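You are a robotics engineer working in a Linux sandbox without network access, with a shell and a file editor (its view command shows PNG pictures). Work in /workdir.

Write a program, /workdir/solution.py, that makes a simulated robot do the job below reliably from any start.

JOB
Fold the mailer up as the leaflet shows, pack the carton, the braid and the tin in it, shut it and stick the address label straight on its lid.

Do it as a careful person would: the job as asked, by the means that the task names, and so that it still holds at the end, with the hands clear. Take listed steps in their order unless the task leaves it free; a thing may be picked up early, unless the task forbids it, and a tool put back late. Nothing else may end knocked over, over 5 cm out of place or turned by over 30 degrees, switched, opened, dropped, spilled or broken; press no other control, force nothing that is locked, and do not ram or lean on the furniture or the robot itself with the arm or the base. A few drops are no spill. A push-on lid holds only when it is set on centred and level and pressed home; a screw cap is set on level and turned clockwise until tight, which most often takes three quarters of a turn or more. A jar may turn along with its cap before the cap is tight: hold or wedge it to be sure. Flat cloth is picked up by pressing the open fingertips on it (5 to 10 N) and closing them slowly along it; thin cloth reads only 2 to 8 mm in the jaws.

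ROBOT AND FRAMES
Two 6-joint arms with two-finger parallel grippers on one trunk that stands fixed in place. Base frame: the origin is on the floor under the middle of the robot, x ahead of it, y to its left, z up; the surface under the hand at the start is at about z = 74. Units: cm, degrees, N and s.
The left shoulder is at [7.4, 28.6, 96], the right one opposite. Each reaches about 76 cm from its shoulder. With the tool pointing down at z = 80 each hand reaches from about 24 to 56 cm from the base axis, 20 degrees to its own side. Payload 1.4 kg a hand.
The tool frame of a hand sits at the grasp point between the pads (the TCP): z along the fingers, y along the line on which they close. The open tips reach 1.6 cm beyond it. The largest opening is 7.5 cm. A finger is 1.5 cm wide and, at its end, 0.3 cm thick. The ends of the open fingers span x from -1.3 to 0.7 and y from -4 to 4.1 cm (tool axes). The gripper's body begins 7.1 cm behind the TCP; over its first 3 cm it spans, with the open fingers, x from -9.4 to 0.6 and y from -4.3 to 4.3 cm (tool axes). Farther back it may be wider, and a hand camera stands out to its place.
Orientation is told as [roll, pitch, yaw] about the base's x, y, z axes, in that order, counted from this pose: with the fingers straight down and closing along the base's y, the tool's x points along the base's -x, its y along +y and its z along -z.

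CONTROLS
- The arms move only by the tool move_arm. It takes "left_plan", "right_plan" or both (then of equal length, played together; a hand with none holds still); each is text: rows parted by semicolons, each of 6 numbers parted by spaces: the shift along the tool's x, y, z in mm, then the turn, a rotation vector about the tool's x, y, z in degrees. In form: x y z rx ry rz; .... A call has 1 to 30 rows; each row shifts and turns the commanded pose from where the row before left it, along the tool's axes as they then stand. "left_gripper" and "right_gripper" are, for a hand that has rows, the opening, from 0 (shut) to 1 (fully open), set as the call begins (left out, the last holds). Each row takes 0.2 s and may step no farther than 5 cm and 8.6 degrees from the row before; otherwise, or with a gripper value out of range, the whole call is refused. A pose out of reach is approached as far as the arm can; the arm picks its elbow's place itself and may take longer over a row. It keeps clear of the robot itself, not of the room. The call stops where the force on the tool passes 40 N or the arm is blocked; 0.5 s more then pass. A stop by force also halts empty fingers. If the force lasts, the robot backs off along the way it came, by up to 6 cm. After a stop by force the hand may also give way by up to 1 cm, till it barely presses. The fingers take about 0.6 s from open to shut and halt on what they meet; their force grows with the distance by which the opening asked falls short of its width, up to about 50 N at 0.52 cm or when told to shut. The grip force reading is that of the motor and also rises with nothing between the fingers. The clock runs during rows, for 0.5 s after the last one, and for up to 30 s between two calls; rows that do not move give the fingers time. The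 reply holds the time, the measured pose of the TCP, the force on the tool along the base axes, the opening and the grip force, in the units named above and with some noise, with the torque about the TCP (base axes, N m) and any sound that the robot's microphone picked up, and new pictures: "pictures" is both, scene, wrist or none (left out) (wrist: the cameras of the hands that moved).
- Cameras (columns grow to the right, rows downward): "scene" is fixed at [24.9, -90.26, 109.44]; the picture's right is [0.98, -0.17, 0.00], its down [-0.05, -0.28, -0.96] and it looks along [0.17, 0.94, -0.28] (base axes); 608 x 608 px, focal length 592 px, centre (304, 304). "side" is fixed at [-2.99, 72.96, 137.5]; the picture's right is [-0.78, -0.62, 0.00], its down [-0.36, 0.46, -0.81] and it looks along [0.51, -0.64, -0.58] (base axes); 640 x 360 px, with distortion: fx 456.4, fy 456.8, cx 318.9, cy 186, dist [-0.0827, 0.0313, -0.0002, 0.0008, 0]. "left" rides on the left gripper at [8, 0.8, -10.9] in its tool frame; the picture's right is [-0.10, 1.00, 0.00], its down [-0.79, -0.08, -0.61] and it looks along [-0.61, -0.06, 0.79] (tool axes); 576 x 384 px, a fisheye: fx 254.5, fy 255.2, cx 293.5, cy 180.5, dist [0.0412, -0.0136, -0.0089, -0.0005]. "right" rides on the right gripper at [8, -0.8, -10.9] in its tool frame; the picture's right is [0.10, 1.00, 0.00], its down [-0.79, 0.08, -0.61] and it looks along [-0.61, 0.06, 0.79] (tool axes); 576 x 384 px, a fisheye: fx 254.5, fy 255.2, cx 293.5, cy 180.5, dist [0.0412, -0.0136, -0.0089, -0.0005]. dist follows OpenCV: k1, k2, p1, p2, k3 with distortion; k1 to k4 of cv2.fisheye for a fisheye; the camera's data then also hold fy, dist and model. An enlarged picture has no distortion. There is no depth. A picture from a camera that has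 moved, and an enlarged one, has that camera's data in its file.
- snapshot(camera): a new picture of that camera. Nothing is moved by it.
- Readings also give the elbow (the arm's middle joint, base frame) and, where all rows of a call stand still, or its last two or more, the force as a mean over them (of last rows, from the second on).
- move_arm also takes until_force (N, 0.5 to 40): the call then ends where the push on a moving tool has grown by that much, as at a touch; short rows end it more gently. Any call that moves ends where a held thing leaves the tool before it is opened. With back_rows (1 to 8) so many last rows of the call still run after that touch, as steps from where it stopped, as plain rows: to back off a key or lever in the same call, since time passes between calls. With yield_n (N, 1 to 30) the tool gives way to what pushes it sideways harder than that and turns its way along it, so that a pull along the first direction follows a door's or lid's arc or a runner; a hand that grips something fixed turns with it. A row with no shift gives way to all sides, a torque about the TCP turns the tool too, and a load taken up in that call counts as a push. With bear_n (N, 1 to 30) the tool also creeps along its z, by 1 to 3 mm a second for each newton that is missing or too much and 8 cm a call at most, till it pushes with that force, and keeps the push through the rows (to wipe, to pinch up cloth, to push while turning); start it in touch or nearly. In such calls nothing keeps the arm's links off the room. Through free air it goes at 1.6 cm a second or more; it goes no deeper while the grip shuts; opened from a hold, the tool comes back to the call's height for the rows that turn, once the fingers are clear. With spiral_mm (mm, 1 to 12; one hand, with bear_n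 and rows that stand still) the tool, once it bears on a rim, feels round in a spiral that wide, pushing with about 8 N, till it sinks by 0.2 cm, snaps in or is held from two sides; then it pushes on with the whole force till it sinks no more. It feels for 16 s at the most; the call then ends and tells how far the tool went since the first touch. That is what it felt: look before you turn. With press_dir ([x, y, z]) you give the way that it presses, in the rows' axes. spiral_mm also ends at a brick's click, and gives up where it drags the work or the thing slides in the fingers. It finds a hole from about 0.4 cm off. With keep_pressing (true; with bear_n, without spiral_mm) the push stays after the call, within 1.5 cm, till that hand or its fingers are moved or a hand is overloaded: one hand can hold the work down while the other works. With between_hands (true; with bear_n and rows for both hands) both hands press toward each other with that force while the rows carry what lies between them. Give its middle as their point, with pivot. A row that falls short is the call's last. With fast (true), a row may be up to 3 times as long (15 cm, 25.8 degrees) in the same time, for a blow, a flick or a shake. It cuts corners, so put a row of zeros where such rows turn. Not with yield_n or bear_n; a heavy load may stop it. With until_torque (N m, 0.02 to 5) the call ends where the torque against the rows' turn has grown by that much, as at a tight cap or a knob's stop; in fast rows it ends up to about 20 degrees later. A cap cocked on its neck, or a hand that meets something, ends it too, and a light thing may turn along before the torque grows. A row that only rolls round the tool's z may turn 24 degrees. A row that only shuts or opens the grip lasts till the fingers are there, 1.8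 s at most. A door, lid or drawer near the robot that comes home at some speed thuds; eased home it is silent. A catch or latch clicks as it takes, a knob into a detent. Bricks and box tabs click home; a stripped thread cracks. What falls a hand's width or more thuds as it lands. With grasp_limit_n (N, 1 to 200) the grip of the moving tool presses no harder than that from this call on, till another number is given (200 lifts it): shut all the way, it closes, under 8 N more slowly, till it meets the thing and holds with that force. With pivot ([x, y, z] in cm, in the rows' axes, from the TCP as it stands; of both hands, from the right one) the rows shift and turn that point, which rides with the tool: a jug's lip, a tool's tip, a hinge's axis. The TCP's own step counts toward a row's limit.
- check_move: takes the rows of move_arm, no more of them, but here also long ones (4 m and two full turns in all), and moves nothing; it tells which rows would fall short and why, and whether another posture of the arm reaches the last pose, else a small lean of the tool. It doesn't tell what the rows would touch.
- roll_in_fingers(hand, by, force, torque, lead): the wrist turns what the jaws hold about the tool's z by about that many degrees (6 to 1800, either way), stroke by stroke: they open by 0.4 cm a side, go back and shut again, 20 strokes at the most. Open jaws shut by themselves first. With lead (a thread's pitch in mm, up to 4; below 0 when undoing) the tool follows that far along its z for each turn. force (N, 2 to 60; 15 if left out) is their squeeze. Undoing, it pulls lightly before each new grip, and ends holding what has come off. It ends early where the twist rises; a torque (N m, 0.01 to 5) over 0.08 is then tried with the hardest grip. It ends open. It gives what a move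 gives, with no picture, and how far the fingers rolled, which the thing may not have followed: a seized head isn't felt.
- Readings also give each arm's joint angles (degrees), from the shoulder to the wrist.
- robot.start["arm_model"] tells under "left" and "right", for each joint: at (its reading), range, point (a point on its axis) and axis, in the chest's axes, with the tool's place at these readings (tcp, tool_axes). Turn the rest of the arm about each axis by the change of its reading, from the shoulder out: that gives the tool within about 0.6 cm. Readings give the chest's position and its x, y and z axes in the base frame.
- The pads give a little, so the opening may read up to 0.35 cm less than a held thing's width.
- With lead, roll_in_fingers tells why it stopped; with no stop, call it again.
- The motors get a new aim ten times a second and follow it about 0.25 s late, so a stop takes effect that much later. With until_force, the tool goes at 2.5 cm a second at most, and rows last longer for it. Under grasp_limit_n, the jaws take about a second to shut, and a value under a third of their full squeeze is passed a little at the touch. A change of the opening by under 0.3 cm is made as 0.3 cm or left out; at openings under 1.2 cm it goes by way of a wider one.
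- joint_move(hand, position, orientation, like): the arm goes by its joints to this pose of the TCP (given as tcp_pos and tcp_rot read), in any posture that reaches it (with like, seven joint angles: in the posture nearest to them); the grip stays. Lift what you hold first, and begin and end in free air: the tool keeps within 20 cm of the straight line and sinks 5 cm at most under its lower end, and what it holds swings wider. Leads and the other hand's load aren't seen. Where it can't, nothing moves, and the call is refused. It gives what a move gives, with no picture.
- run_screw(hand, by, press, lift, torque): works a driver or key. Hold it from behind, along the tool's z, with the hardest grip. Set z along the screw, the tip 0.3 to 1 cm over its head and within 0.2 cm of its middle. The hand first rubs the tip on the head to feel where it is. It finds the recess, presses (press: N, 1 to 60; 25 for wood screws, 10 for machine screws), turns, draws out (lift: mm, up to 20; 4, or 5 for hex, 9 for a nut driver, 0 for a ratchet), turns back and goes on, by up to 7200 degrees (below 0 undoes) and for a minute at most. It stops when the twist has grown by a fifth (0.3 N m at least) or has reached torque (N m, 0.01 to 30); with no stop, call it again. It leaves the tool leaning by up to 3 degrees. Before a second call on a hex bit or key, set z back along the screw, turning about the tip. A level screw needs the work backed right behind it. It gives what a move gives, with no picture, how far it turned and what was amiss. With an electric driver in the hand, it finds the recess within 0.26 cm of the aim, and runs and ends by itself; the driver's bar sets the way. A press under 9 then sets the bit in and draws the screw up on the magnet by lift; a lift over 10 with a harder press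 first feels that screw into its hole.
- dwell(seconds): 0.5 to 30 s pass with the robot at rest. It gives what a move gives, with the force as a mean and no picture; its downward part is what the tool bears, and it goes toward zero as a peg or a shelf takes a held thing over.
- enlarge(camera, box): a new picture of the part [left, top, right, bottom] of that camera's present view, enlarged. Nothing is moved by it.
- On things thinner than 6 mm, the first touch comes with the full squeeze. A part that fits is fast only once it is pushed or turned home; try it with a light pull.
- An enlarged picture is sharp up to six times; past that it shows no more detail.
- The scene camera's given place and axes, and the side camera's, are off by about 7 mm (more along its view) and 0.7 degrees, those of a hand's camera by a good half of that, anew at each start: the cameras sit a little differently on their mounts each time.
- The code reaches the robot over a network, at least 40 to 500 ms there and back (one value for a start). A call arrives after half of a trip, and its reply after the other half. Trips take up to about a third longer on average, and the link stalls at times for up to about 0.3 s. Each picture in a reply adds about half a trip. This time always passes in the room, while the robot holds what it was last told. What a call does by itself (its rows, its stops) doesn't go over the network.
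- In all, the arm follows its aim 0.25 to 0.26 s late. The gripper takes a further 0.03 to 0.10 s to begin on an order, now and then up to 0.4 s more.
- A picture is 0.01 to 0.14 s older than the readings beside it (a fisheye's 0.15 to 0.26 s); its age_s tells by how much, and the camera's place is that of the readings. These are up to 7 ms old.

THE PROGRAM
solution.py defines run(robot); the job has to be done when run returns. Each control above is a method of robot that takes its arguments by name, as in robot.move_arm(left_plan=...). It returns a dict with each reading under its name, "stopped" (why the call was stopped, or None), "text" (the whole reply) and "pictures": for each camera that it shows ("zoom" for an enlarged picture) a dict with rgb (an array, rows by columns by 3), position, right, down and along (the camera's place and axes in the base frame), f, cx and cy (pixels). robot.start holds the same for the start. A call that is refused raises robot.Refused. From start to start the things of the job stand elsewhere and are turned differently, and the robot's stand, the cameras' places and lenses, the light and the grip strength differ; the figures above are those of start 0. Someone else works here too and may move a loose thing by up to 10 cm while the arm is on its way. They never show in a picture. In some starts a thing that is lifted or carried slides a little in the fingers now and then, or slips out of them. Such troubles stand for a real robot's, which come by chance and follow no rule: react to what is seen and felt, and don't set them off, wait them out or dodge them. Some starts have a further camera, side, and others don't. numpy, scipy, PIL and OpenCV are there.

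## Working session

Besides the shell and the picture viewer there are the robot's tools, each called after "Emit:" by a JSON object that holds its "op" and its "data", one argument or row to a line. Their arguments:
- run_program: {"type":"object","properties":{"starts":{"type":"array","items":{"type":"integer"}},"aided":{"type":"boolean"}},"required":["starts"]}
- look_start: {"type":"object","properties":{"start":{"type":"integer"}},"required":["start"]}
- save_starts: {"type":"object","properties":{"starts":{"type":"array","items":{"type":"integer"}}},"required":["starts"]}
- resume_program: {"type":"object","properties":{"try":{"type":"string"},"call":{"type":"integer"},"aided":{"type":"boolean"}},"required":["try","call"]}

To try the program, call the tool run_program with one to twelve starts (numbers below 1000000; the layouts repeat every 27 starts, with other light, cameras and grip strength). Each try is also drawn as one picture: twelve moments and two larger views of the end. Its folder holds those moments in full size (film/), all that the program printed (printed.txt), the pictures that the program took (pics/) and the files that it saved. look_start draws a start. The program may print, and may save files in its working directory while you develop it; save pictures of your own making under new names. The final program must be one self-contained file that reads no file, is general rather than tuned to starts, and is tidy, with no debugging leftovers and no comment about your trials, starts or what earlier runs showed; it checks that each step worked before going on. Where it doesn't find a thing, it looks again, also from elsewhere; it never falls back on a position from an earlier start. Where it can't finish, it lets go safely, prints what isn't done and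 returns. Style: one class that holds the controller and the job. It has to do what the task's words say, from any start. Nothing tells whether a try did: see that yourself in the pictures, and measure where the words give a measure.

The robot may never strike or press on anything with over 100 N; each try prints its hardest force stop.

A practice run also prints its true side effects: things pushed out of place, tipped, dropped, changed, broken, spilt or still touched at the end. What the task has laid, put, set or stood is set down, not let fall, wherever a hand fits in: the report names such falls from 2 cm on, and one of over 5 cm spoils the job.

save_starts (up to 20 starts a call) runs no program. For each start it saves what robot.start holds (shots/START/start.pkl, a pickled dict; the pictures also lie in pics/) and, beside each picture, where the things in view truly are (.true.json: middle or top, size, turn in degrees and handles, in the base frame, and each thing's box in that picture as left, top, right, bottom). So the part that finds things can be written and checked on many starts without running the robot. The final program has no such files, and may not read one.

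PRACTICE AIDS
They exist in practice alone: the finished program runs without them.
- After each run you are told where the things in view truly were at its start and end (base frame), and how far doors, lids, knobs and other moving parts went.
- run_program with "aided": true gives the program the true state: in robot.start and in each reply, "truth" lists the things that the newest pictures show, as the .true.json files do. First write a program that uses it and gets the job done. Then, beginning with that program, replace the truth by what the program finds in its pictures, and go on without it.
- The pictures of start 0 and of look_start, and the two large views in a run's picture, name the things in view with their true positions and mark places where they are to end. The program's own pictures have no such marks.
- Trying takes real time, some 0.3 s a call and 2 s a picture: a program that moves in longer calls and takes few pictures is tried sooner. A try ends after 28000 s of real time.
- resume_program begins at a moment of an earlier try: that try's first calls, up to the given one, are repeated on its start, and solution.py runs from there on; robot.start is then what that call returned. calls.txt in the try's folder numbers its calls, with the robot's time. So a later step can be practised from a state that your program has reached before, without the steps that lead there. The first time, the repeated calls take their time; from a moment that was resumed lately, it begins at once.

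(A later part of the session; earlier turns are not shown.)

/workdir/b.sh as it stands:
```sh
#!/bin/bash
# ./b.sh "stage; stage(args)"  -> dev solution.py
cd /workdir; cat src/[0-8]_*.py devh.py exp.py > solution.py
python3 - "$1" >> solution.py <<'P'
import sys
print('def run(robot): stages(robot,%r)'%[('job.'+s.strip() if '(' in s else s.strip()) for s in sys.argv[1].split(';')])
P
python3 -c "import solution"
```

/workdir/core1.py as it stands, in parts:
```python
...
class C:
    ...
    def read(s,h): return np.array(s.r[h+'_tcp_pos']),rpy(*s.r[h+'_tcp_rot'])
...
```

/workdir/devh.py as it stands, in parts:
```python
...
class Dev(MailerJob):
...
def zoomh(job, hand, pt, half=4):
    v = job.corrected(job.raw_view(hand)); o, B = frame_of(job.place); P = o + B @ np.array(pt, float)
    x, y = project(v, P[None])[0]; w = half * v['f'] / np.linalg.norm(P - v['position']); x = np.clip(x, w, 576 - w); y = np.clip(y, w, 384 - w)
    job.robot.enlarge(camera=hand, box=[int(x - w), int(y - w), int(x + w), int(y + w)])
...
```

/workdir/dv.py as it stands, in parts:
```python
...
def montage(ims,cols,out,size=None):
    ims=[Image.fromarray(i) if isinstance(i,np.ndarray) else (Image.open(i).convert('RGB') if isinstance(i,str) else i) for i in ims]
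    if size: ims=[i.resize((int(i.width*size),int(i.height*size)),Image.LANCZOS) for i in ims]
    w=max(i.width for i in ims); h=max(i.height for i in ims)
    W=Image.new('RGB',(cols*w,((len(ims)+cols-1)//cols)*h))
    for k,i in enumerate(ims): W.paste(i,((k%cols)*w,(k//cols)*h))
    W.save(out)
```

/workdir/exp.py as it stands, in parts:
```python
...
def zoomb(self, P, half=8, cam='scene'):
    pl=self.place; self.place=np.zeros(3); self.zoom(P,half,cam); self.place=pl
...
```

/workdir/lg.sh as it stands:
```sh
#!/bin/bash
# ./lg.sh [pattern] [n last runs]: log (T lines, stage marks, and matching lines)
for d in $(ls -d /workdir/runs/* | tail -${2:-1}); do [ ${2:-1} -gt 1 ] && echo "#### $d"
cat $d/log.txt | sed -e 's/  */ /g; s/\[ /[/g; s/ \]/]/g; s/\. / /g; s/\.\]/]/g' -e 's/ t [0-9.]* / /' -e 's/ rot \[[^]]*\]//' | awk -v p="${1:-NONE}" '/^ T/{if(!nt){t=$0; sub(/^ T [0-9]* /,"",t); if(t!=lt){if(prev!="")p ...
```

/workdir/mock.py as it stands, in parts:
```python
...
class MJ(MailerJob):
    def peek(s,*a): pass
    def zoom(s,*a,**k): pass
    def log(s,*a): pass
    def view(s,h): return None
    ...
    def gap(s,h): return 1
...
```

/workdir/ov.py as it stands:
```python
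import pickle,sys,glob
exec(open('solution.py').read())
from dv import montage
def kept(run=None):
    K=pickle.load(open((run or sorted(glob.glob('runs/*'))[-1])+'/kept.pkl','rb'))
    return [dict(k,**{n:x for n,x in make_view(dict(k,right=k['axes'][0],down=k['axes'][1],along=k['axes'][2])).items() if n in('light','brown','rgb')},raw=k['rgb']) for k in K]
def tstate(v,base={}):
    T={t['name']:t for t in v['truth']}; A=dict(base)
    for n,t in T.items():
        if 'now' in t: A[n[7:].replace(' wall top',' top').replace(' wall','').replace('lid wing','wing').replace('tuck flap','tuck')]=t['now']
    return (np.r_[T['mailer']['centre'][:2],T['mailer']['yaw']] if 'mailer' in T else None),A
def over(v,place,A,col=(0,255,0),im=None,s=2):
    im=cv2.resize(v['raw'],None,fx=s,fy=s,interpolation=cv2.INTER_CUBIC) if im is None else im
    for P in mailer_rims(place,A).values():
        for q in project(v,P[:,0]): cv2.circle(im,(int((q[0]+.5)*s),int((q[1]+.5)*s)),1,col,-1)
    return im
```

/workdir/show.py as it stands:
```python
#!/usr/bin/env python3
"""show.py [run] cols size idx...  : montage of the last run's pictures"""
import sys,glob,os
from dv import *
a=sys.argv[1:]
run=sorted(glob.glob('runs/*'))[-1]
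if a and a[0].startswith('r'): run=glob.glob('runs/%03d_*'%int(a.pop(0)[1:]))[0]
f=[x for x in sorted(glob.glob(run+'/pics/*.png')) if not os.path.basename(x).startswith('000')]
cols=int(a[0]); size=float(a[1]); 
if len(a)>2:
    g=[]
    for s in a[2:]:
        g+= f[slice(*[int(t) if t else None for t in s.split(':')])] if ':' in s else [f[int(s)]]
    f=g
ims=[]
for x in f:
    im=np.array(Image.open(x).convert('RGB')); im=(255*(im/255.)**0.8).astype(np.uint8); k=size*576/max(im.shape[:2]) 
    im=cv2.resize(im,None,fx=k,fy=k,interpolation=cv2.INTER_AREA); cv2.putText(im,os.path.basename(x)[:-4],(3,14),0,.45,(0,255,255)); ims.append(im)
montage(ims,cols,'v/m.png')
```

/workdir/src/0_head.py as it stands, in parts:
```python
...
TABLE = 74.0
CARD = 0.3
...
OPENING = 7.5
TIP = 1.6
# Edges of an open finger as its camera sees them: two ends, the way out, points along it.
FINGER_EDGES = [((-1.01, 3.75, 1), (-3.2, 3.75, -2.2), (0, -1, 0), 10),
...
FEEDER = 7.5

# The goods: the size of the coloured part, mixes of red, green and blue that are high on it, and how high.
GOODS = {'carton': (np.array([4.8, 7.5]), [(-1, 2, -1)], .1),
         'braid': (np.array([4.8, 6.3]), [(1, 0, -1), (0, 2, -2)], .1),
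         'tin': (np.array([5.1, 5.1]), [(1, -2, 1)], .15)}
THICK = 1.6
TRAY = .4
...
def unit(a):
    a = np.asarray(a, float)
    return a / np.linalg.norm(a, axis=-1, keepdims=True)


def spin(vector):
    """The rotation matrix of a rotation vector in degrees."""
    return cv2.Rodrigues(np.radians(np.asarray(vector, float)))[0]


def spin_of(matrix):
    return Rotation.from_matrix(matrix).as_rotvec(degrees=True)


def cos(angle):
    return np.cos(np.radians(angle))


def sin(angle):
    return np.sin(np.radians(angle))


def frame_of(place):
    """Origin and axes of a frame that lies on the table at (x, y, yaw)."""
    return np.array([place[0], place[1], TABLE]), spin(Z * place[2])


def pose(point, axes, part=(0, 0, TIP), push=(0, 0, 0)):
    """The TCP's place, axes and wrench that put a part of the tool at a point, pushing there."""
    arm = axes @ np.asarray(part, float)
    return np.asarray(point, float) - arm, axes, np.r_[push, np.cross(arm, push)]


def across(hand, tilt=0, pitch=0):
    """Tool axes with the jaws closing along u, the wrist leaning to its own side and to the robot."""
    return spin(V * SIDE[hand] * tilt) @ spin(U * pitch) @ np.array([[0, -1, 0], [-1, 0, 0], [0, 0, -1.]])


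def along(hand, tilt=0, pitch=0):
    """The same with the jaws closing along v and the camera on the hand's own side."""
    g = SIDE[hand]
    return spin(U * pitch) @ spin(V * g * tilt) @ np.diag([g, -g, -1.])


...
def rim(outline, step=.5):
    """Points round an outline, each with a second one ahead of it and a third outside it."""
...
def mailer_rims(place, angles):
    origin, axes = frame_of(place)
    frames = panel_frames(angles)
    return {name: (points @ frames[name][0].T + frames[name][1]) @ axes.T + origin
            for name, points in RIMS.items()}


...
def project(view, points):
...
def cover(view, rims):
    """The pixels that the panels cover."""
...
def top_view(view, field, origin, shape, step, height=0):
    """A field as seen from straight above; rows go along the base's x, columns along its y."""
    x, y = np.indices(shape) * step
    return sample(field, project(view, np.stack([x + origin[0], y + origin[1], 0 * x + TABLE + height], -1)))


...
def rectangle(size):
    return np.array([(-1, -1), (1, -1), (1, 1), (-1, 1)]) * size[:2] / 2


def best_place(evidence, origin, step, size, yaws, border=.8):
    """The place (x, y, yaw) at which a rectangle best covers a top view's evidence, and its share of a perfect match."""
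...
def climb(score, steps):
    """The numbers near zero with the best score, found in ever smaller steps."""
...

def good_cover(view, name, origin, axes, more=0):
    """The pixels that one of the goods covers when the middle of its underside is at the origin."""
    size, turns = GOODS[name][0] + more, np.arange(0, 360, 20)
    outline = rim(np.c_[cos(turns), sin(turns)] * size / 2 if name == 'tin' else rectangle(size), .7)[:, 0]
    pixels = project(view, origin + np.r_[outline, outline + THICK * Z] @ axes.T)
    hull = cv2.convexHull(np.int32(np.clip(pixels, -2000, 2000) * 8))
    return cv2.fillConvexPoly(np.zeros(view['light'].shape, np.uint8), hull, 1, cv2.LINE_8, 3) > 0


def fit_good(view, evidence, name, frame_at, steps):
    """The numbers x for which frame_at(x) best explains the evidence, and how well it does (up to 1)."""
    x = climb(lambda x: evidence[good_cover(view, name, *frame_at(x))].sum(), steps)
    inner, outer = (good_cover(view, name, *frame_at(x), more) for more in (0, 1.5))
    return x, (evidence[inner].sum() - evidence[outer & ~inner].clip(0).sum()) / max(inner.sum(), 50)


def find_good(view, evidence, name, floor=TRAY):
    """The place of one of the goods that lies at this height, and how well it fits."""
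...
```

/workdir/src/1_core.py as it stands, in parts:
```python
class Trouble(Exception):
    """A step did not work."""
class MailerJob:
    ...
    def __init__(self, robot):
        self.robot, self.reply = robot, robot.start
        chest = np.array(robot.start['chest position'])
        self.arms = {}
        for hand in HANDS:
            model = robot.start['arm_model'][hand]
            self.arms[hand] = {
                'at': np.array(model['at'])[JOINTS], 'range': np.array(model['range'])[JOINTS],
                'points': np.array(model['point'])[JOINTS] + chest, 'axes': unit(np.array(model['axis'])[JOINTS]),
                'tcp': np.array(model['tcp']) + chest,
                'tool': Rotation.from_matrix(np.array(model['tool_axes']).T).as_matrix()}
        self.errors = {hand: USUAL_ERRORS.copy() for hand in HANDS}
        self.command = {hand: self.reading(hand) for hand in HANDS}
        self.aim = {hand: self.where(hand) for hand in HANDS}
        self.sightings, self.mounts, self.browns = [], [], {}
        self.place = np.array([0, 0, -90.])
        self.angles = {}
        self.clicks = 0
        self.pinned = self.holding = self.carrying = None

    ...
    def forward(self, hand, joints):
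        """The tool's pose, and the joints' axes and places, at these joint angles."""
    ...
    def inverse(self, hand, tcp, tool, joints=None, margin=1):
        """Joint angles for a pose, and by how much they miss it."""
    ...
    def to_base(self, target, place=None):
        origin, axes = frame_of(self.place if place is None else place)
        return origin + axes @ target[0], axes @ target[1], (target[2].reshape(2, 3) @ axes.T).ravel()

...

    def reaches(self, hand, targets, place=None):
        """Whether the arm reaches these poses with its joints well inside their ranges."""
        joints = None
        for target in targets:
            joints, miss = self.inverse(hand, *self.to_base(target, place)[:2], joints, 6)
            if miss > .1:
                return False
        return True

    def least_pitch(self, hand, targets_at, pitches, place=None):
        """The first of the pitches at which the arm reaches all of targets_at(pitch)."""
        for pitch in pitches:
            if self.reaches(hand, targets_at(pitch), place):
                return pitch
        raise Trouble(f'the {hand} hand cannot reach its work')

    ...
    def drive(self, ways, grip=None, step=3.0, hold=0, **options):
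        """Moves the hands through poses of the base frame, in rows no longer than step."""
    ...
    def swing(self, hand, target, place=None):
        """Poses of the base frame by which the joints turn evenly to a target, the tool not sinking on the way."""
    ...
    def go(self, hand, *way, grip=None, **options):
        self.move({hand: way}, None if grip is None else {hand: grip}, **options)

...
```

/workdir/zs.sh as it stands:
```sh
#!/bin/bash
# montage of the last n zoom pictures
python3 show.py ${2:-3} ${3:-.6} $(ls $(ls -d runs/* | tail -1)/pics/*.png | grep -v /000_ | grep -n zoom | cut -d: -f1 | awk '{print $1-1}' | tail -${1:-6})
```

```bash
cd /workdir; python3 - <<'E'
p='/workdir/src/0_head.py'; s=open(p).read()
s=s.replace("# Edges of an open finger","""# Balls (tool x, y, z and radius) that stand for the hand behind its fingers, and the robot's own beam.
HAND_BALLS = np.array([(8.5, 0, -12, 2.4), (-4.4, 0, -12, 3), (-4.4, 0, -17, 3.2)]
                      + [(x, y, -7.5, 1.6) for x in (-8.4, -.3) for y in (-3.2, 3.2)])
BEAM = np.array([0, 0, 85.75]), np.array([15.5, 60, 3.75])
# Edges of an open finger""")
open(p,'w').write(s)
p='/workdir/src/1_core.py'; s=open(p).read()
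a=s.index('    def reaches(self'); b=s.index('    def least_pitch')
s=s[:a]+'''    def leeway(self, hand, targets, place=None):
        """The least room (cm) that the arm has in these poses, 3 degrees of a joint's range counting as 1 cm."""
        joints, least = None, np.inf
        for target in targets:
            tcp, tool, _ = self.to_base(target, place)
            joints, miss = self.inverse(hand, tcp, tool, joints, 0)
            if miss > .1:
                return -miss
            centres = np.r_[tcp + HAND_BALLS[:, :3] @ tool.T, self.forward(hand, joints)[3][3:5]]
            rooms = [np.linalg.norm(np.maximum(0, np.abs(centres - BEAM[0]) - BEAM[1]), axis=1), centres[:, 2] - TABLE]
            if self.feeder is not None:
                outside = [-cv2.pointPolygonTest(np.float32(self.feeder), tuple(centre[:2]), True) for centre in centres]
                rooms.append(np.hypot(np.maximum(0, outside), np.maximum(0, centres[:, 2] - TABLE - FEEDER)))
            least = min(least, (np.array(rooms) - np.r_[HAND_BALLS[:, 3], 3.5, 3.5]).min() + 1.5,
                        np.abs(self.arms[hand]['range'].T - joints).min() / 3)
        return least

    def reaches(self, hand, targets, place=None):
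        """Whether the arm reaches these poses with its joints well inside their ranges."""
        joints = None
        for target in targets:
            joints, miss = self.inverse(hand, *self.to_base(target, place)[:2], joints, 6)
            if miss > .1:
                return False
        return True

'''+s[b:]
s=s.replace("self.pinned = self.holding = self.carrying = None","self.pinned = self.holding = self.carrying = self.tray = self.feeder = None")
open(p,'w').write(s)
E
cat > src/4_pack.py <<'E'

    # ------------------------------------------------------------ packing

    def good_evidence(self, view, name):
        """The evidence for one of the goods, leaving out the mailer."""
        mailer = cv2.dilate(cover(view, mailer_rims(self.place, self.angles)), np.ones((15, 15)))
        return good_evidence(view, name) * (1 - mailer)

    def sight_good(self, name):
        view = self.view('right')
        place, share = find_good(view, self.good_evidence(view, name), name)
        self.log('== good', name, place, round(share, 2))
        return place if share > .3 else None

    def search_good(self, name):
        """Looks over the tray and round it until one of the goods is seen; gives its place."""
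        middle, shoulder = self.tray.mean(0), self.arms['right']['points'][0, :2]
        for spot in middle + np.array([(3, 0), (-5, 5), (10, 7), (8, -9), (-6, -9)]):
            out = unit(spot - shoulder)
            place = np.r_[shoulder + out * np.clip((spot - shoulder) @ out, 28, 48), np.degrees(np.arctan2(*out[::-1])) - 90]

            def at(pitch):
                return pose(15 * Z, across('right', 0, pitch))

            self.drive({'right': self.swing('right', at(self.least_pitch('right', lambda p: [at(p)], range(0, 46, 5), place)),
                                            place)}, {'right': OPENING}, step=4)
            place = self.sight_good(name)
            if place is not None:
                return place
        return None

    @staticmethod
    def on_good(u, v, z):
        """The pose that holds one of the goods with its underside's middle at a point."""
        return pose((u, v + .3, z + .7), across('right', 0, 34))

    def pick_good(self, name, place):
        """Closes in on one of the goods, looking again on the way, and lifts it; gives its place if that worked."""
        width = GOODS[name][0][0]
        for look, up in enumerate((7, 3.2, 3.2, 3.2, 3.2)):
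            turns = np.arange(0, 360, 20 if name == 'tin' else 180)
            rooms = [min(6, self.leeway('right', [self.on_good(0, 0, z) for z in (0, 7)], place + turn * Z))
                     - .01 * np.linalg.norm(spin_of(self.aim['right'][1].T @ self.to_base(self.on_good(0, 0, 0), place + turn * Z)[1]))
                     for turn in turns]
            place = place + turns[np.argmax(rooms)] * Z
            self.drive({'right': self.swing('right', self.on_good(0, 0, TRAY + up), place)}, {'right': width + 1.8})
            seen = self.sight_good(name)
            if seen is None:
                return None
            change = np.r_[seen[:2] - place[:2], 0 if name == 'tin' else (seen[2] - place[2] + 90) % 180 - 90]
            place = place + change
            if look and (np.abs(change) < [1, 1, 10]).all():
                break
        else:
            return None
        self.go('right', self.on_good(0, 0, TRAY + 2), self.on_good(0, 0, TRAY), place=place, step=.7, hold=1)
        self.go('right', self.on_good(0, 0, TRAY), place=place, grip=0, hold=9, grasp_limit_n=7)
        self.zoomb((*place[:2], 2))
        self.go('right', self.on_good(0, 0, TRAY + 3), place=place, step=1)
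        return place if self.holds_good(name) else None

    def holds_good(self, name):
        return abs(self.gap('right') - GOODS[name][0][0]) < .7

    def slid_by(self, name):
        """How far the held thing sits along v and up from where it was meant to, and by how much it tips."""
        view = self.view('right')
        tcp, tool, _ = self.on_good(0, 0, 0)
        level = view['tool'][1] @ tool.T

        def frame_at(x):
            return view['tool'][0] + level @ (np.r_[0, x[:2]] - tcp), level @ spin(U * x[2])

        x, share = fit_good(view, self.good_evidence(view, name), name, frame_at, [.3, .3, 4])
        self.log('== slid', x, round(share, 2))
        return x

    def pack_good(self, name, u, floor):
        """Takes one of the goods from the tray and sets it down in the box."""
        v = .3
        for _ in range(4):
            place = self.search_good(name)
            if place is None:
                raise Trouble(f'the {name} was not found')
            if self.pick_good(name, place) is None:
                continue
            self.carrying = name
            self.drive({'right': self.swing('right', self.on_good(20, -3, 9))})
            self.slid_by(name)
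            self.go('right', self.on_good(12, -2, 9.5), self.on_good(u, -1, 9.5), self.on_good(u, v, 8.5), step=2.5)
            self.zoom()
            self.go('right', self.on_good(u, v, floor + 2), self.on_good(u, v, floor + .1), step=.8, hold=1)
            self.zoom(); self.peek('right')
            self.carrying = None
            self.go('right', *[self.on_good(u, v, floor + .1)] * 3, self.on_good(u, v, floor + 2), self.on_good(u, v, 8),
                    self.on_good(u + 5, -2, 9.5), self.on_good(16, -3, 10), grip=self.gap('right') + .8, step=2)
            return
        raise Trouble(f'the {name} could not be packed')

    def pack(self):
        self.pack_good('carton', -2.9, CARD)
        self.pack_good('braid', 3.1, CARD)
        self.pack_good('tin', -2.9, CARD + THICK)
E
cat >> exp.py <<'E'
def x7(self):
    self.go('left',pose((-22,-5,16),across('left',0,12)))
Dev.x7 = x7
def x8(self):
    self.go('right',pose((13,-3,16),along('right')),pose((-3,-1,15),along('right')),grip=7.5); self.view('right'); self.zoomh('right',(0,0,1),11)
Dev.x8 = x8
E
sed -i 's/    def log(s,\*a): pass/    def log(s,*a): pass\n    def zoomb(s,*a): pass/' mock.py
./b.sh "$(cat stages0.txt); x2; x7; pack_good('carton',-2.9,CARD); pack_good('braid',3.1,CARD); pack_good('tin',-2.9,CARD+THICK); x8"
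```

```text
(no output)
```

Emit:
{"op": "resume_program", "data": {
  "try": "063_start2",
  "call": 209,
  "aided": true
}}

```text
start 2: the program ran to its end; ended at 556 s after 68 calls; force stops 0; side effects: none; picture: runs/069_start2/film.png
truly, at the start (base frame, cm): mailer middle [39.3, 2.9, 74.1], turned -25.0 degrees; carton middle [33.9, -24.0, 75.2], turned -113.0 degrees; mailer inside top [39.5, 3.2, 74.3], turned -25.0 degrees; braid middle [41.3, -27.5, 75.2], turned -120.0 degrees; tin middle [48.8, -31.1, 75.2], turned -108.0 degrees; address label middle [38.7, 43.0, 81.5], turned -68.0 degrees; mailer left outer wall middle [27.6, 8.4, 74.1], turned to -0.0 degrees (shut 90.0, open 0.0); mailer left wall top middle [24.0, 10.2, 74.1], turned to 0.0 degrees (shut 90.0, open 0.0); mailer left inner wall middle [20.4, 11.8, 74.1], turned to 0.0 degrees (shut 90.0, open 0.0); mailer left front ear middle [25.4, -0.1, 74.1], turned to -0.0 degrees (shut 90.0, open 0.0); mailer left back ear middle [32.8, 15.5, 74.1], turned to 0.0 degrees (shut 90.0, open 0.0); mailer front wall middle [35.5, -5.0, 74.1], turned to 0.0 degrees (shut 90.0, open 0.0); mailer back wall middle [43.1, 10.8, 74.1], turned to -0.0 degrees (shut 90.0, open 0.0); mailer left lid wing middle [36.9, 23.2, 74.1], turned to 0.0 degrees (shut 90.0, open 0.0); mailer lid middle [46.8, 18.6, 74.1], turned to -0.0 degrees (shut 90.0, open 0.0); order tray middle [41.3, -27.5, 74.6], turned -116.0 degrees
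truly, at the end (base frame, cm): mailer middle [39.5, -2.1, 74.1], turned -90.0 degrees; carton middle [39.0, 0.5, 75.1], turned -180.0 degrees; mailer inside top [39.9, -2.1, 74.3], turned -90.0 degrees; braid middle [38.7, -5.1, 75.1], turned 180.0 degrees; tin middle [39.8, 0.6, 76.7], turned -116.0 degrees; address label middle [38.7, 43.0, 81.5], turned -68.0 degrees; mailer lid middle [44.8, -2.1, 86.4], turned to -0.6 degrees (shut 90.0, open 0.0); mailer tuck flap middle [45.0, -2.1, 94.7], turned to -0.0 degrees (shut 90.0, open 0.0); mailer left wall top middle [39.4, 6.9, 81.5], turned to 85.1 degrees (shut 90.0, open 0.0); mailer left lid wing middle [44.8, 8.8, 86.3], turned to 0.1 degrees (shut 90.0, open 0.0); mailer front wall middle [34.3, -2.1, 77.8], turned to 89.4 degrees (shut 90.0, open 0.0); mailer left inner wall middle [39.4, 6.5, 77.9], turned to 94.4 degrees (shut 90.0, open 0.0); mailer left outer wall middle [39.4, 7.2, 77.8], turned to 89.6 degrees (shut 90.0, open 0.0); mailer left front ear middle [36.5, 6.9, 77.7], turned to 89.5 degrees (shut 90.0, open 0.0); mailer back wall middle [44.7, -2.1, 77.8], turned to 89.3 degrees (shut 90.0, open 0.0); mailer left back ear middle [42.4, 6.9, 77.7], turned to 89.5 degrees (shut 90.0, open 0.0)
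truly, parts that move: mailer left outer wall turns from 90 (shut) to 0 (open) degrees: -0 at the start, -0 to 89.6 on the way, 89.6 at the end; mailer left wall top turns from 90 (shut) to 0 (open) degrees: 0 at the start, 0 to 85.1 on the way, 85.1 at the end; mailer left inner wall turns from 90 (shut) to 0 (open) degrees: 0 at the start, 0 to 94.4 on the way, 94.4 at the end; mailer left front ear turns from 90 (shut) to 0 (open) degrees: -0 at the start, -0 to 89.5 on the way, 89.5 at the end; mailer left back ear turns from 90 (shut) to 0 (open) degrees: 0 at the start, 0 to 89.5 on the way, 89.5 at the end; mailer front wall turns from 90 (shut) to 0 (open) degrees: 0 at the start, 0 to 89.4 on the way, 89.4 at the end; mailer back wall turns from 90 (shut) to 0 (open) degrees: -0 at the start, -0 to 89.3 on the way, 89.3 at the end; mailer left lid wing turns from 90 (shut) to 0 (open) degrees: 0 at the start, 0 to 0.1 on the way, 0.1 at the end
```

```bash
cd /workdir; NT=1 ./lg.sh . | cut -c1-200; ./zs.sh 10 5 .6
```

```text
== x7 from call 209 real 0
210 l aim [-22 -5 16] err [0.05 -0.25 -0.48] F [2 4 1] g 7.51 0.1 
== job.pack_good('carton',-2.9,CARD) from call 211 real 2
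212 r aim [24.03 5.68 15] err [0.01 -0.04 0.31] F [1 -5 -1] g 7.51 0.1 
== good carton [58.6 -13.2 -70] 0.0
214 r aim [18.86 -2.21 15] err [-0.22 0.23 0.08] F [-1 6 0] g 7.51 0.0 
== good carton [35.2 -23.4 -21.25] 0.58
216 r aim [21.6 -5.46 8.1] err [0.16 -0.21 -0.02] F [-0 4 -1] g 6.61 0.0 
== good carton [35.4 -23.1 -21.25] 0.79
218 r aim [21.3 -5.25 4.3] err [0.08 -0.11 0.14] F [0 0 2] g 6.61 0.2 
== good carton [35.35 -23 -21.25] 0.61
220 r aim [21.2 -5.3 1.1] err [0.16 -0.21 0.19] F [0 0 2] g 6.61 0.0 
221 r aim [21.2 -5.3 1.1] err [0.04 -0.07 0.12] F [1 -2 -0] g 4.73 7.6 
223 r aim [21.2 -5.3 4.1] err [0.23 -0.13 -0.03] F [-0 3 -1] g 4.73 7.9 
224 r aim [20 -2.7 9.7] err [0.05 -0.32 -0.17] F [1 0 -2] g 4.73 7.3 
== slid [-0.45 0 -2.48] 0.01
226 r aim [-2.9 0.6 9.2] err [0.13 -0.32 -0.01] F [3 -4 0] g 4.73 7.9 
228 r aim [-2.9 0.6 1.1] err [0.15 -0.28 0.07] F [-1 -0 1] g 4.73 7.9 
231 r aim [16 -2.7 10.7] err [0.21 -0.01 0.01] F [-1 3 0] g 5.54 0.0 
== job.pack_good('braid',3.1,CARD) from call 232 real 41
233 r aim [24.03 5.68 15] err [0.05 -0.1 0.06] F [0 -5 -1] g 7.51 0.1 
== good braid [42.6 -26.8 -30] 0.83
235 r aim [25.17 1.91 8.1] err [0.05 -0 0.28] F [2 3 -1] g 6.61 0.0 
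== good braid [43.1 -26.1 -29.35] 0.7
237 r aim [24.47 2.42 4.3] err [0.12 -0.12 0.57] F [-0 2 0] g 6.61 0.1 
== good braid [40.95 -23.6 -25.65] 0.68
239 r aim [21.92 0.3 4.3] err [0.18 -0.26 0.07] F [1 4 -3] g 6.61 0.0 
== good braid [41 -23.8 -27.5] 0.69
241 r aim [22.13 0.36 1.1] err [-0.01 -0.14 0.23] F [-0 -1 1] g 6.61 0.1 
242 r aim [22.13 0.36 1.1] err [0.01 -0.09 0.19] F [-0 -0 0] g 4.76 7.1 
244 r aim [22.13 0.36 4.1] err [-0.03 -0 0.07] F [0 -0 -3] g 4.76 7.2 
245 r aim [20 -2.7 9.7] err [-0.1 -0.14 0.17] F [-1 4 -1] g 4.76 7.6 
== slid [0.11 0 -2] 0.59
247 r aim [3.1 0.6 9.2] err [-0.04 -0.15 0.11] F [3 -4 1] g 4.76 8.1 
249 r aim [3.1 0.6 1.1] err [-0.01 0.02 0.52] F [-1 -2 9] g 4.76 8.7 
252 r aim [16 -2.7 10.7] err [0.02 -0.09 0.02] F [-3 3 -0] g 5.57 0.1 
== job.pack_good('tin',-2.9,CARD+THICK) from call 253 real 80
254 r aim [24.03 5.68 15] err [0.12 -0.13 0.15] F [1 -6 -1] g 7.45 0.0 
== good tin [50.2 -30.15 0] 0.84
256 r aim [28.88 9.58 8.1] err [0.14 -0.1 0.06] F [0 5 -1] g 7.05 0.1 
== good tin [50.35 -30.3 0] 0.85
258 r aim [29.03 9.73 4.3] err [0.12 -0.09 0.25] F [-0 -0 3] g 7.05 0.1 
== good tin [50.35 -30.25 0] 0.46
260 r aim [28.98 9.73 1.1] err [0.24 -0.19 0.25] F [-1 -0 2] g 7.05 0.2 
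261 r aim [28.98 9.73 1.1] err [0.22 -0.17 0.23] F [0 -2 0] g 4.96 6.4 
263 r aim [28.98 9.73 4.1] err [0.18 -0.08 0.02] F [0 -0 -3] g 4.96 6.4 
264 r aim [20 -2.7 9.7] err [-0.03 0.09 0.06] F [0 4 -1] g 4.96 6.6 
== slid [-1.32 -0.26 -23] 0.19
266 r aim [-2.9 0.6 9.2] err [0.24 -0.03 -0.03] F [3 -3 1] g 4.96 6.6 
268 r aim [-2.9 0.6 2.7] err [0.09 -0.17 0.09] F [1 -1 3] g 4.96 6.1 
271 r aim [16 -2.7 10.7] err [0.18 -0.16 0.04] F [-3 4 -0] g 5.77 0.0 
== x8 from call 272 real 113
273 r aim [-3 -1 15] err [-0.2 -0.01 0.13] F [-1 0 1] g 7.48 0.2 
== end at call 277 real 120
```

View /workdir/v/m.png

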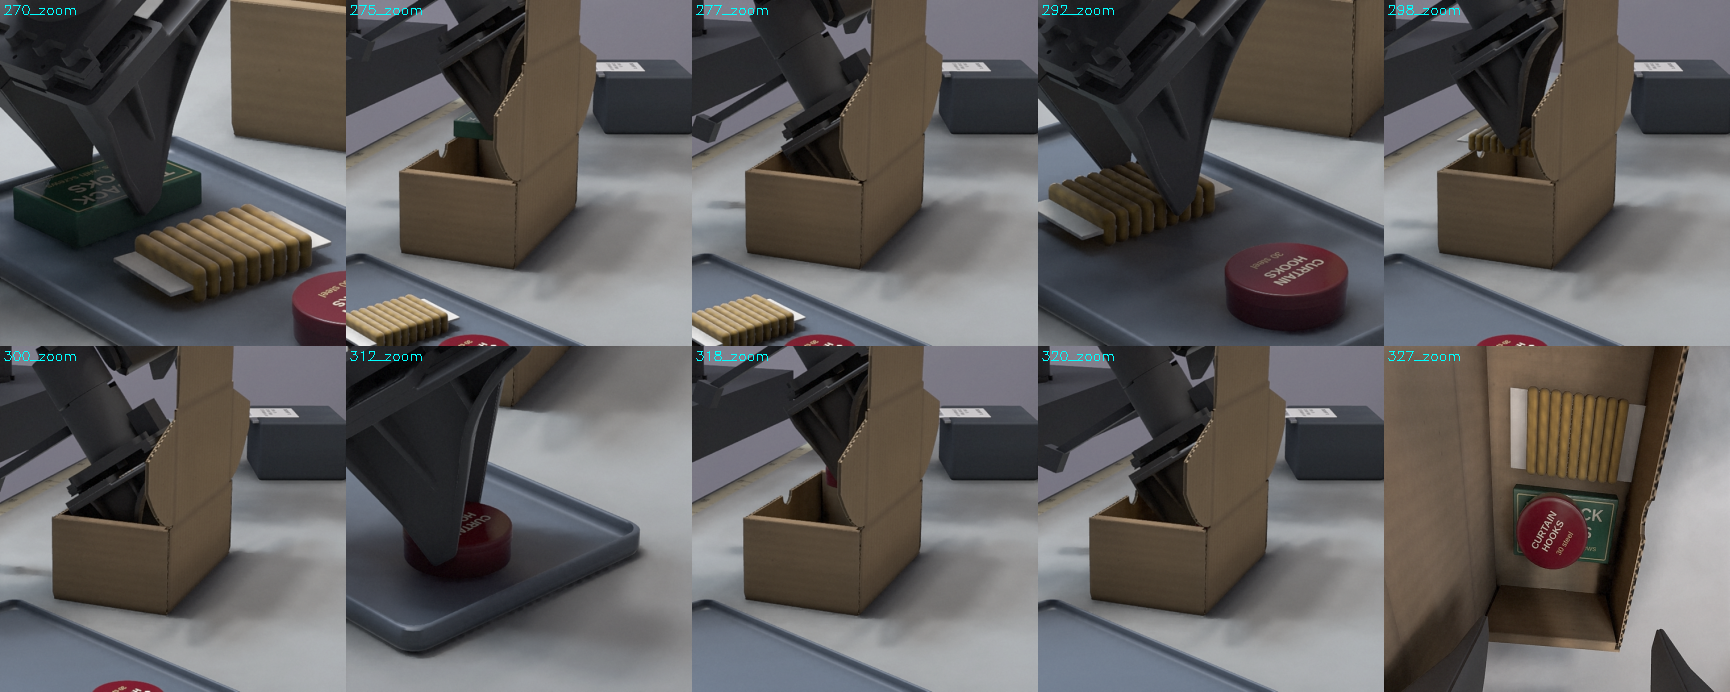

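```bash
cd /workdir
cat > t.py <<'E'
exec(open('ov.py').read())
K=kept(); ims=[]
for i,k in ((0,'carton'),(2,'carton'),(3,'carton'),(4,'carton'),(8,'braid'),(9,'braid'),(12,'tin'),(13,'tin')):
    v=K[i]; ev=good_evidence(v,k); e=np.uint8(127+127*ev); ims.append(np.vstack([(255*(v['raw']/255)**.7).astype(np.uint8)[:330,90:490],np.dstack([e]*3)[:330,90:490]]))
montage(ims,4,'v/m.png',.9)
E
python3 t.py
```

```text
(no output)
```

View /workdir/v/m.png

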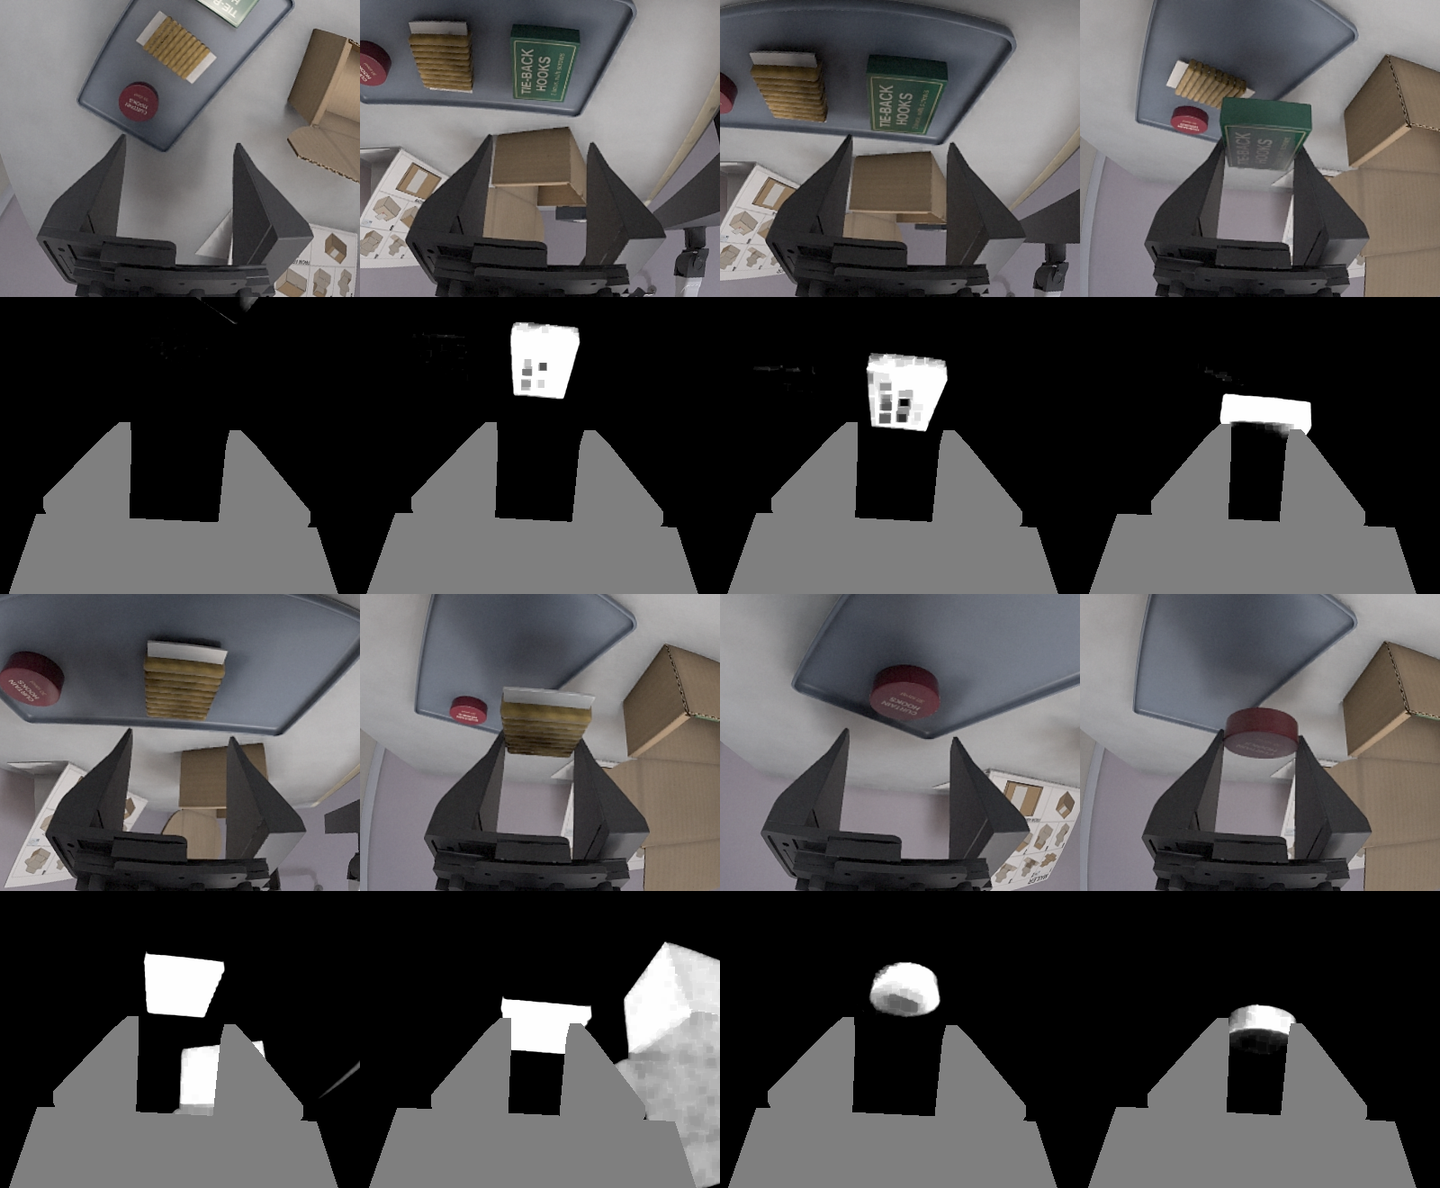

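```bash
cd /workdir; grep " T " runs/069_start2/log.txt | sed -E 's/ [a-zA-Z]+=[-0-9.]+//g' | grep "\[\[" ; grep "== loc" runs/063_start2/log.txt; ls runs/069_start2/pics | grep true | head -3; cat > t.py <<'E'
exec(open('ov.py').read())
for v in kept():
    tcp,R=v['tool']; print(v['call'],'tip',tcp+1.6*R[:,2],[(t['name'][:3],t['centre'],t['yaw'],t.get('tilt')) for t in v['truth'] if t['name'] in('carton','braid','tin','mailer')])
E
python3 t.py
```

```text
   T 213 [[39.6, -2.0, 74.1], -90.0, 0]
   T 215 [[39.6, -2.0, 74.1], -90.0, 0]
   T 217 [[39.6, -2.0, 74.1], -90.0, 0]
   T 219 [[39.6, -2.0, 74.1], -90.0, 0]
   T 222 [[39.6, -2.0, 74.1], -90.0, 0]
   T 225 [[39.6, -2.0, 74.1], -90.0, 0]
   T 227 [[39.6, -2.0, 74.1], -90.0, 0]
   T 229 [[39.6, -2.0, 74.1], -90.0, 0]
   T 230 [[39.6, -2.0, 74.1], -90.0, 0]
   T 234 [[39.6, -2.0, 74.1], -90.0, 0]
   T 236 [[39.6, -2.0, 74.1], -90.0, 0]
   T 238 [[39.6, -2.0, 74.1], -90.0, 0]
   T 240 [[39.6, -2.0, 74.1], -90.0, 0]
   T 243 [[39.6, -2.0, 74.1], -90.0, 0]
   T 246 [[39.6, -2.0, 74.1], -90.0, 0]
   T 248 [[39.6, -2.0, 74.1], -90.0, 0]
   T 250 [[39.5, -2.0, 74.1], -90.0, 0]
   T 251 [[39.5, -2.0, 74.1], -90.0, 0]
   T 255 [[39.5, -2.1, 74.1], -90.0, 0]
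   T 257 [[39.5, -2.1, 74.1], -90.0, 0]
   T 259 [[39.5, -2.1, 74.1], -90.0, 0]
   T 262 [[39.5, -2.1, 74.1], -90.0, 0]
   T 265 [[39.5, -2.1, 74.1], -90.0, 0]
   T 267 [[39.5, -2.1, 74.1], -90.0, 0]
   T 269 [[39.5, -2.1, 74.1], -90.0, 0]
   T 270 [[39.5, -2.1, 74.1], -90.0, 0]
   T 274 [[39.5, -2.1, 74.1], -90.0, 0]
   T 275 [[39.5, -2.1, 74.1], -90.0, 0]
   T 276 [[39.5, -2.1, 74.1], -90.0, 0]
== loc 0.63 [ 40.33  -1.42 -88.84] {'lid': 0}
213 tip [ 46.46 -25.36  89.31] [('mai', [39.6, -2.0, 74.1], -90.0, 0), ('car', [33.9, -24.0, 75.2], -113.0, 0), ('bra', [41.3, -27.5, 75.2], -120.0, 0), ('tin', [48.8, -31.1, 75.2], -108.0, 0)]
215 tip [ 38.72 -20.11  89.08] [('mai', [39.6, -2.0, 74.1], -90.0, 0), ('car', [33.9, -24.0, 75.2], -113.0, 0), ('bra', [41.3, -27.5, 75.2], -120.0, 0), ('tin', [48.8, -31.1, 75.2], -108.0, 0)]
217 tip [ 35.1  -23.29  82.08] [('mai', [39.6, -2.0, 74.1], -90.0, 0), ('car', [33.9, -24.0, 75.2], -113.0, 0), ('bra', [41.3, -27.5, 75.2], -120.0, 0), ('tin', [48.8, -31.1, 75.2], -108.0, 0)]
219 tip [ 35.4  -22.91  78.43] [('mai', [39.6, -2.0, 74.1], -90.0, 0), ('car', [33.9, -24.0, 75.2], -113.0, 0), ('bra', [41.3, -27.5, 75.2], -120.0, 0), ('tin', [48.8, -31.1, 75.2], -108.0, 0)]
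225 tip [ 37.7  -21.53  83.52] [('mai', [39.6, -2.0, 74.1], -90.0, 0), ('car', [35.8, -22.2, 83.5], -179.0, 1), ('bra', [41.3, -27.5, 75.2], -120.0, 0), ('tin', [48.8, -31.1, 75.2], -108.0, 0)]
234 tip [ 46.41 -25.4   89.06] [('mai', [39.6, -2.0, 74.1], -90.0, 0), ('car', [39.1, 0.6, 75.1], -180.0, 0), ('bra', [41.3, -27.5, 75.2], -120.0, 0), ('tin', [48.8, -31.1, 75.2], -108.0, 0)]
236 tip [ 42.74 -26.61  82.37] [('mai', [39.6, -2.0, 74.1], -90.0, 0), ('car', [39.1, 0.6, 75.1], -180.0, 0), ('bra', [41.3, -27.5, 75.2], -120.0, 0), ('tin', [48.8, -31.1, 75.2], -108.0, 0)]
238 tip [ 43.12 -25.97  78.86] [('mai', [39.6, -2.0, 74.1], -90.0, 0), ('car', [39.1, 0.6, 75.1], -180.0, 0), ('bra', [39.1, -25.4, 75.2], -118.0, 0), ('tin', [48.8, -31.1, 75.2], -108.0, 0)]
240 tip [ 40.81 -23.53  78.36] [('mai', [39.6, -2.0, 74.1], -90.0, 0), ('car', [39.1, 0.6, 75.1], -180.0, 0), ('bra', [39.1, -25.4, 75.2], -118.0, 0), ('tin', [48.8, -31.1, 75.2], -108.0, 0)]
246 tip [ 37.88 -21.37  83.86] [('mai', [39.6, -2.0, 74.1], -90.0, 0), ('car', [39.1, 0.6, 75.1], -180.0, 0), ('bra', [35.3, -22.0, 83.8], -179.0, 1), ('tin', [48.8, -31.1, 75.2], -108.0, 0)]
255 tip [ 46.37 -25.46  89.15] [('mai', [39.5, -2.1, 74.1], -90.0, 0), ('car', [39.0, 0.5, 75.1], -180.0, 0), ('bra', [38.7, -5.1, 75.1], 180.0, 0), ('tin', [48.8, -31.1, 75.2], -108.0, 0)]
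257 tip [ 50.39 -30.26  82.15] [('mai', [39.5, -2.1, 74.1], -90.0, 0), ('car', [39.0, 0.5, 75.1], -180.0, 0), ('bra', [38.7, -5.1, 75.1], 180.0, 0), ('tin', [48.8, -31.1, 75.2], -108.0, 0)]
259 tip [ 50.56 -30.39  78.55] [('mai', [39.5, -2.1, 74.1], -90.0, 0), ('car', [39.0, 0.5, 75.1], -180.0, 0), ('bra', [38.7, -5.1, 75.1], 180.0, 0), ('tin', [48.8, -31.1, 75.2], -108.0, 0)]
265 tip [ 38.12 -21.43  83.75] [('mai', [39.5, -2.1, 74.1], -90.0, 0), ('car', [39.0, 0.5, 75.1], -180.0, 0), ('bra', [38.7, -5.1, 75.1], 180.0, 0), ('tin', [36.7, -22.0, 83.6], -116.0, 0)]
274 tip [39.27  1.78 89.13] [('mai', [39.5, -2.1, 74.1], -90.0, 0), ('car', [39.0, 0.5, 75.1], -180.0, 0), ('bra', [38.7, -5.1, 75.1], 180.0, 0), ('tin', [39.8, 0.6, 76.7], -116.0, 0)]
```

```bash
cd /workdir; python3 - <<'E'
p='/workdir/src/0_head.py'; s=open(p).read()
a=s.index('# The goods:'); b=s.index('THICK = 1.6')
s=s[:a]+'''# The goods: width, length and depth of the coloured part, mixes of red, green and blue that are high on it, and how high.
GOODS = {'carton': (np.array([4.8, 7.5, 1.6]), [(-1, 2, -1)], .085),
         'braid': (np.array([4.8, 6.2, .7]), [(1, 0, -1), (0, 2, -2)], .1),
         'tin': (np.array([5.1, 5.1, 1.6]), [(1, -2, 1)], .12)}
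'''+s[b:]
a=s.index('def good_cover')
s=s[:a]+'''def good_cover(view, name, place, floor, depth=1, more=0):
    """The pixels that one of the goods covers, down to this share of its depth."""
    size, turns, (origin, axes) = GOODS[name][0] + more, np.arange(0, 360, 20), frame_of(place)
    top = rim(np.c_[cos(turns), sin(turns)] * size[:2] / 2 if name == 'tin' else rectangle(size), .7)[:, 0] + (floor + THICK) * Z
    pixels = project(view, origin + np.r_[top, top - depth * GOODS[name][0][2] * Z] @ axes.T)
    hull = cv2.convexHull(np.int32(np.clip(pixels, -2000, 2000) * 8))
    return cv2.fillConvexPoly(np.zeros(view['light'].shape, np.uint8), hull, 1, cv2.LINE_8, 3) > 0


def find_good(view, evidence, name, floor=TRAY):
    """The place of one of the goods that lies at this height, and the share of it that shows its colour."""
    origin, step, yaws = np.array([14, -72]), .4, [0] if name == 'tin' else range(-180, 0, 10)
    top = np.nan_to_num(top_view(view, evidence, origin, (160, 240), step, floor + THICK * .7), nan=-1)
    place = best_place(top, origin, step, GOODS[name][0], yaws)[0]

    def score(x):
        glare = evidence[good_cover(view, name, place + x, floor, 0)].clip(-1, 0).sum()
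        return evidence[good_cover(view, name, place + x, floor)].sum() - .6 * glare

    place = place + climb(score, [.4, .4, 0 if name == 'tin' else 5])
    inner, outer = (good_cover(view, name, place, floor, 1, more) for more in (0, 1.5))
    return place, (evidence[inner].clip(0).sum() - evidence[outer & ~inner].clip(0).sum()) / max(inner.sum(), 50)
'''
open(p,'w').write(s)
E
./b.sh x2; cat > t.py <<'E'
exec(open('ov.py').read())
K=kept()
for v in K:
    o='%d z%.0f'%(v['call'],v['tool'][0][2]-74); free=1-cv2.dilate(cover(v,mailer_rims(v['place'],v['angles'])),np.ones((15,15)))
    for t in v['truth']:
        k=t['name']
        if k in GOODS and t['centre'][2]<75.5 and t['centre'][1]<-15:
            p,sh=find_good(v,good_evidence(v,k)*free,k); tr=(spin(Z*1.16)@(np.array(t['centre'])-(39.6,-2,0)))[:2]+(40.33,-1.42)
            o+=f"  {k[0]} {p[:2]-tr} {(p[2]-1.2-t['yaw'])%180-90 if k!='tin' else 0:4.0f} {sh:.2f}"
    print(o)
E
python3 t.py
```

```text
213 z17  c [23.52 10.13]  -51 0.00  b [0.05 0.08]    1 0.91  t [0.18 0.08]    0 0.92
215 z17  c [0.22 0.08]   -0 0.81  b [ 0.15 -0.02]    0 0.89  t [0.33 0.03]    0 0.92
217 z9  c [0.32 0.38]    0 0.90  b [0.3  0.18]   -1 0.90  t [0.58 0.28]    0 0.90
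219 z6  c [0.22 0.48]    1 0.81  b [0.15 0.28]    0 0.89  t [0.48 0.33]    0 0.89
225 z11  b [ 0.15 -0.32]   89 0.73  t [0.63 0.03]    0 0.93
234 z17  b [0.01 0.08]   -1 0.91  t [0.23 0.03]    0 0.92
236 z10  b [0.15 0.08]    0 0.89  t [0.38 0.18]    0 0.86
238 z6  b [0.2  0.23]    1 0.89  t [0.53 0.43]    0 0.59
240 z6  b [0.3  0.13]   -1 0.89  t [0.48 0.28]    0 0.83
246 z11  t [0.53 0.03]    0 0.93
255 z17  t [0.23 0.08]    0 0.92
257 z9  t [0.23 0.03]    0 0.94
259 z6  t [0.28 0.08]    0 0.74
265 z11
274 z17
```

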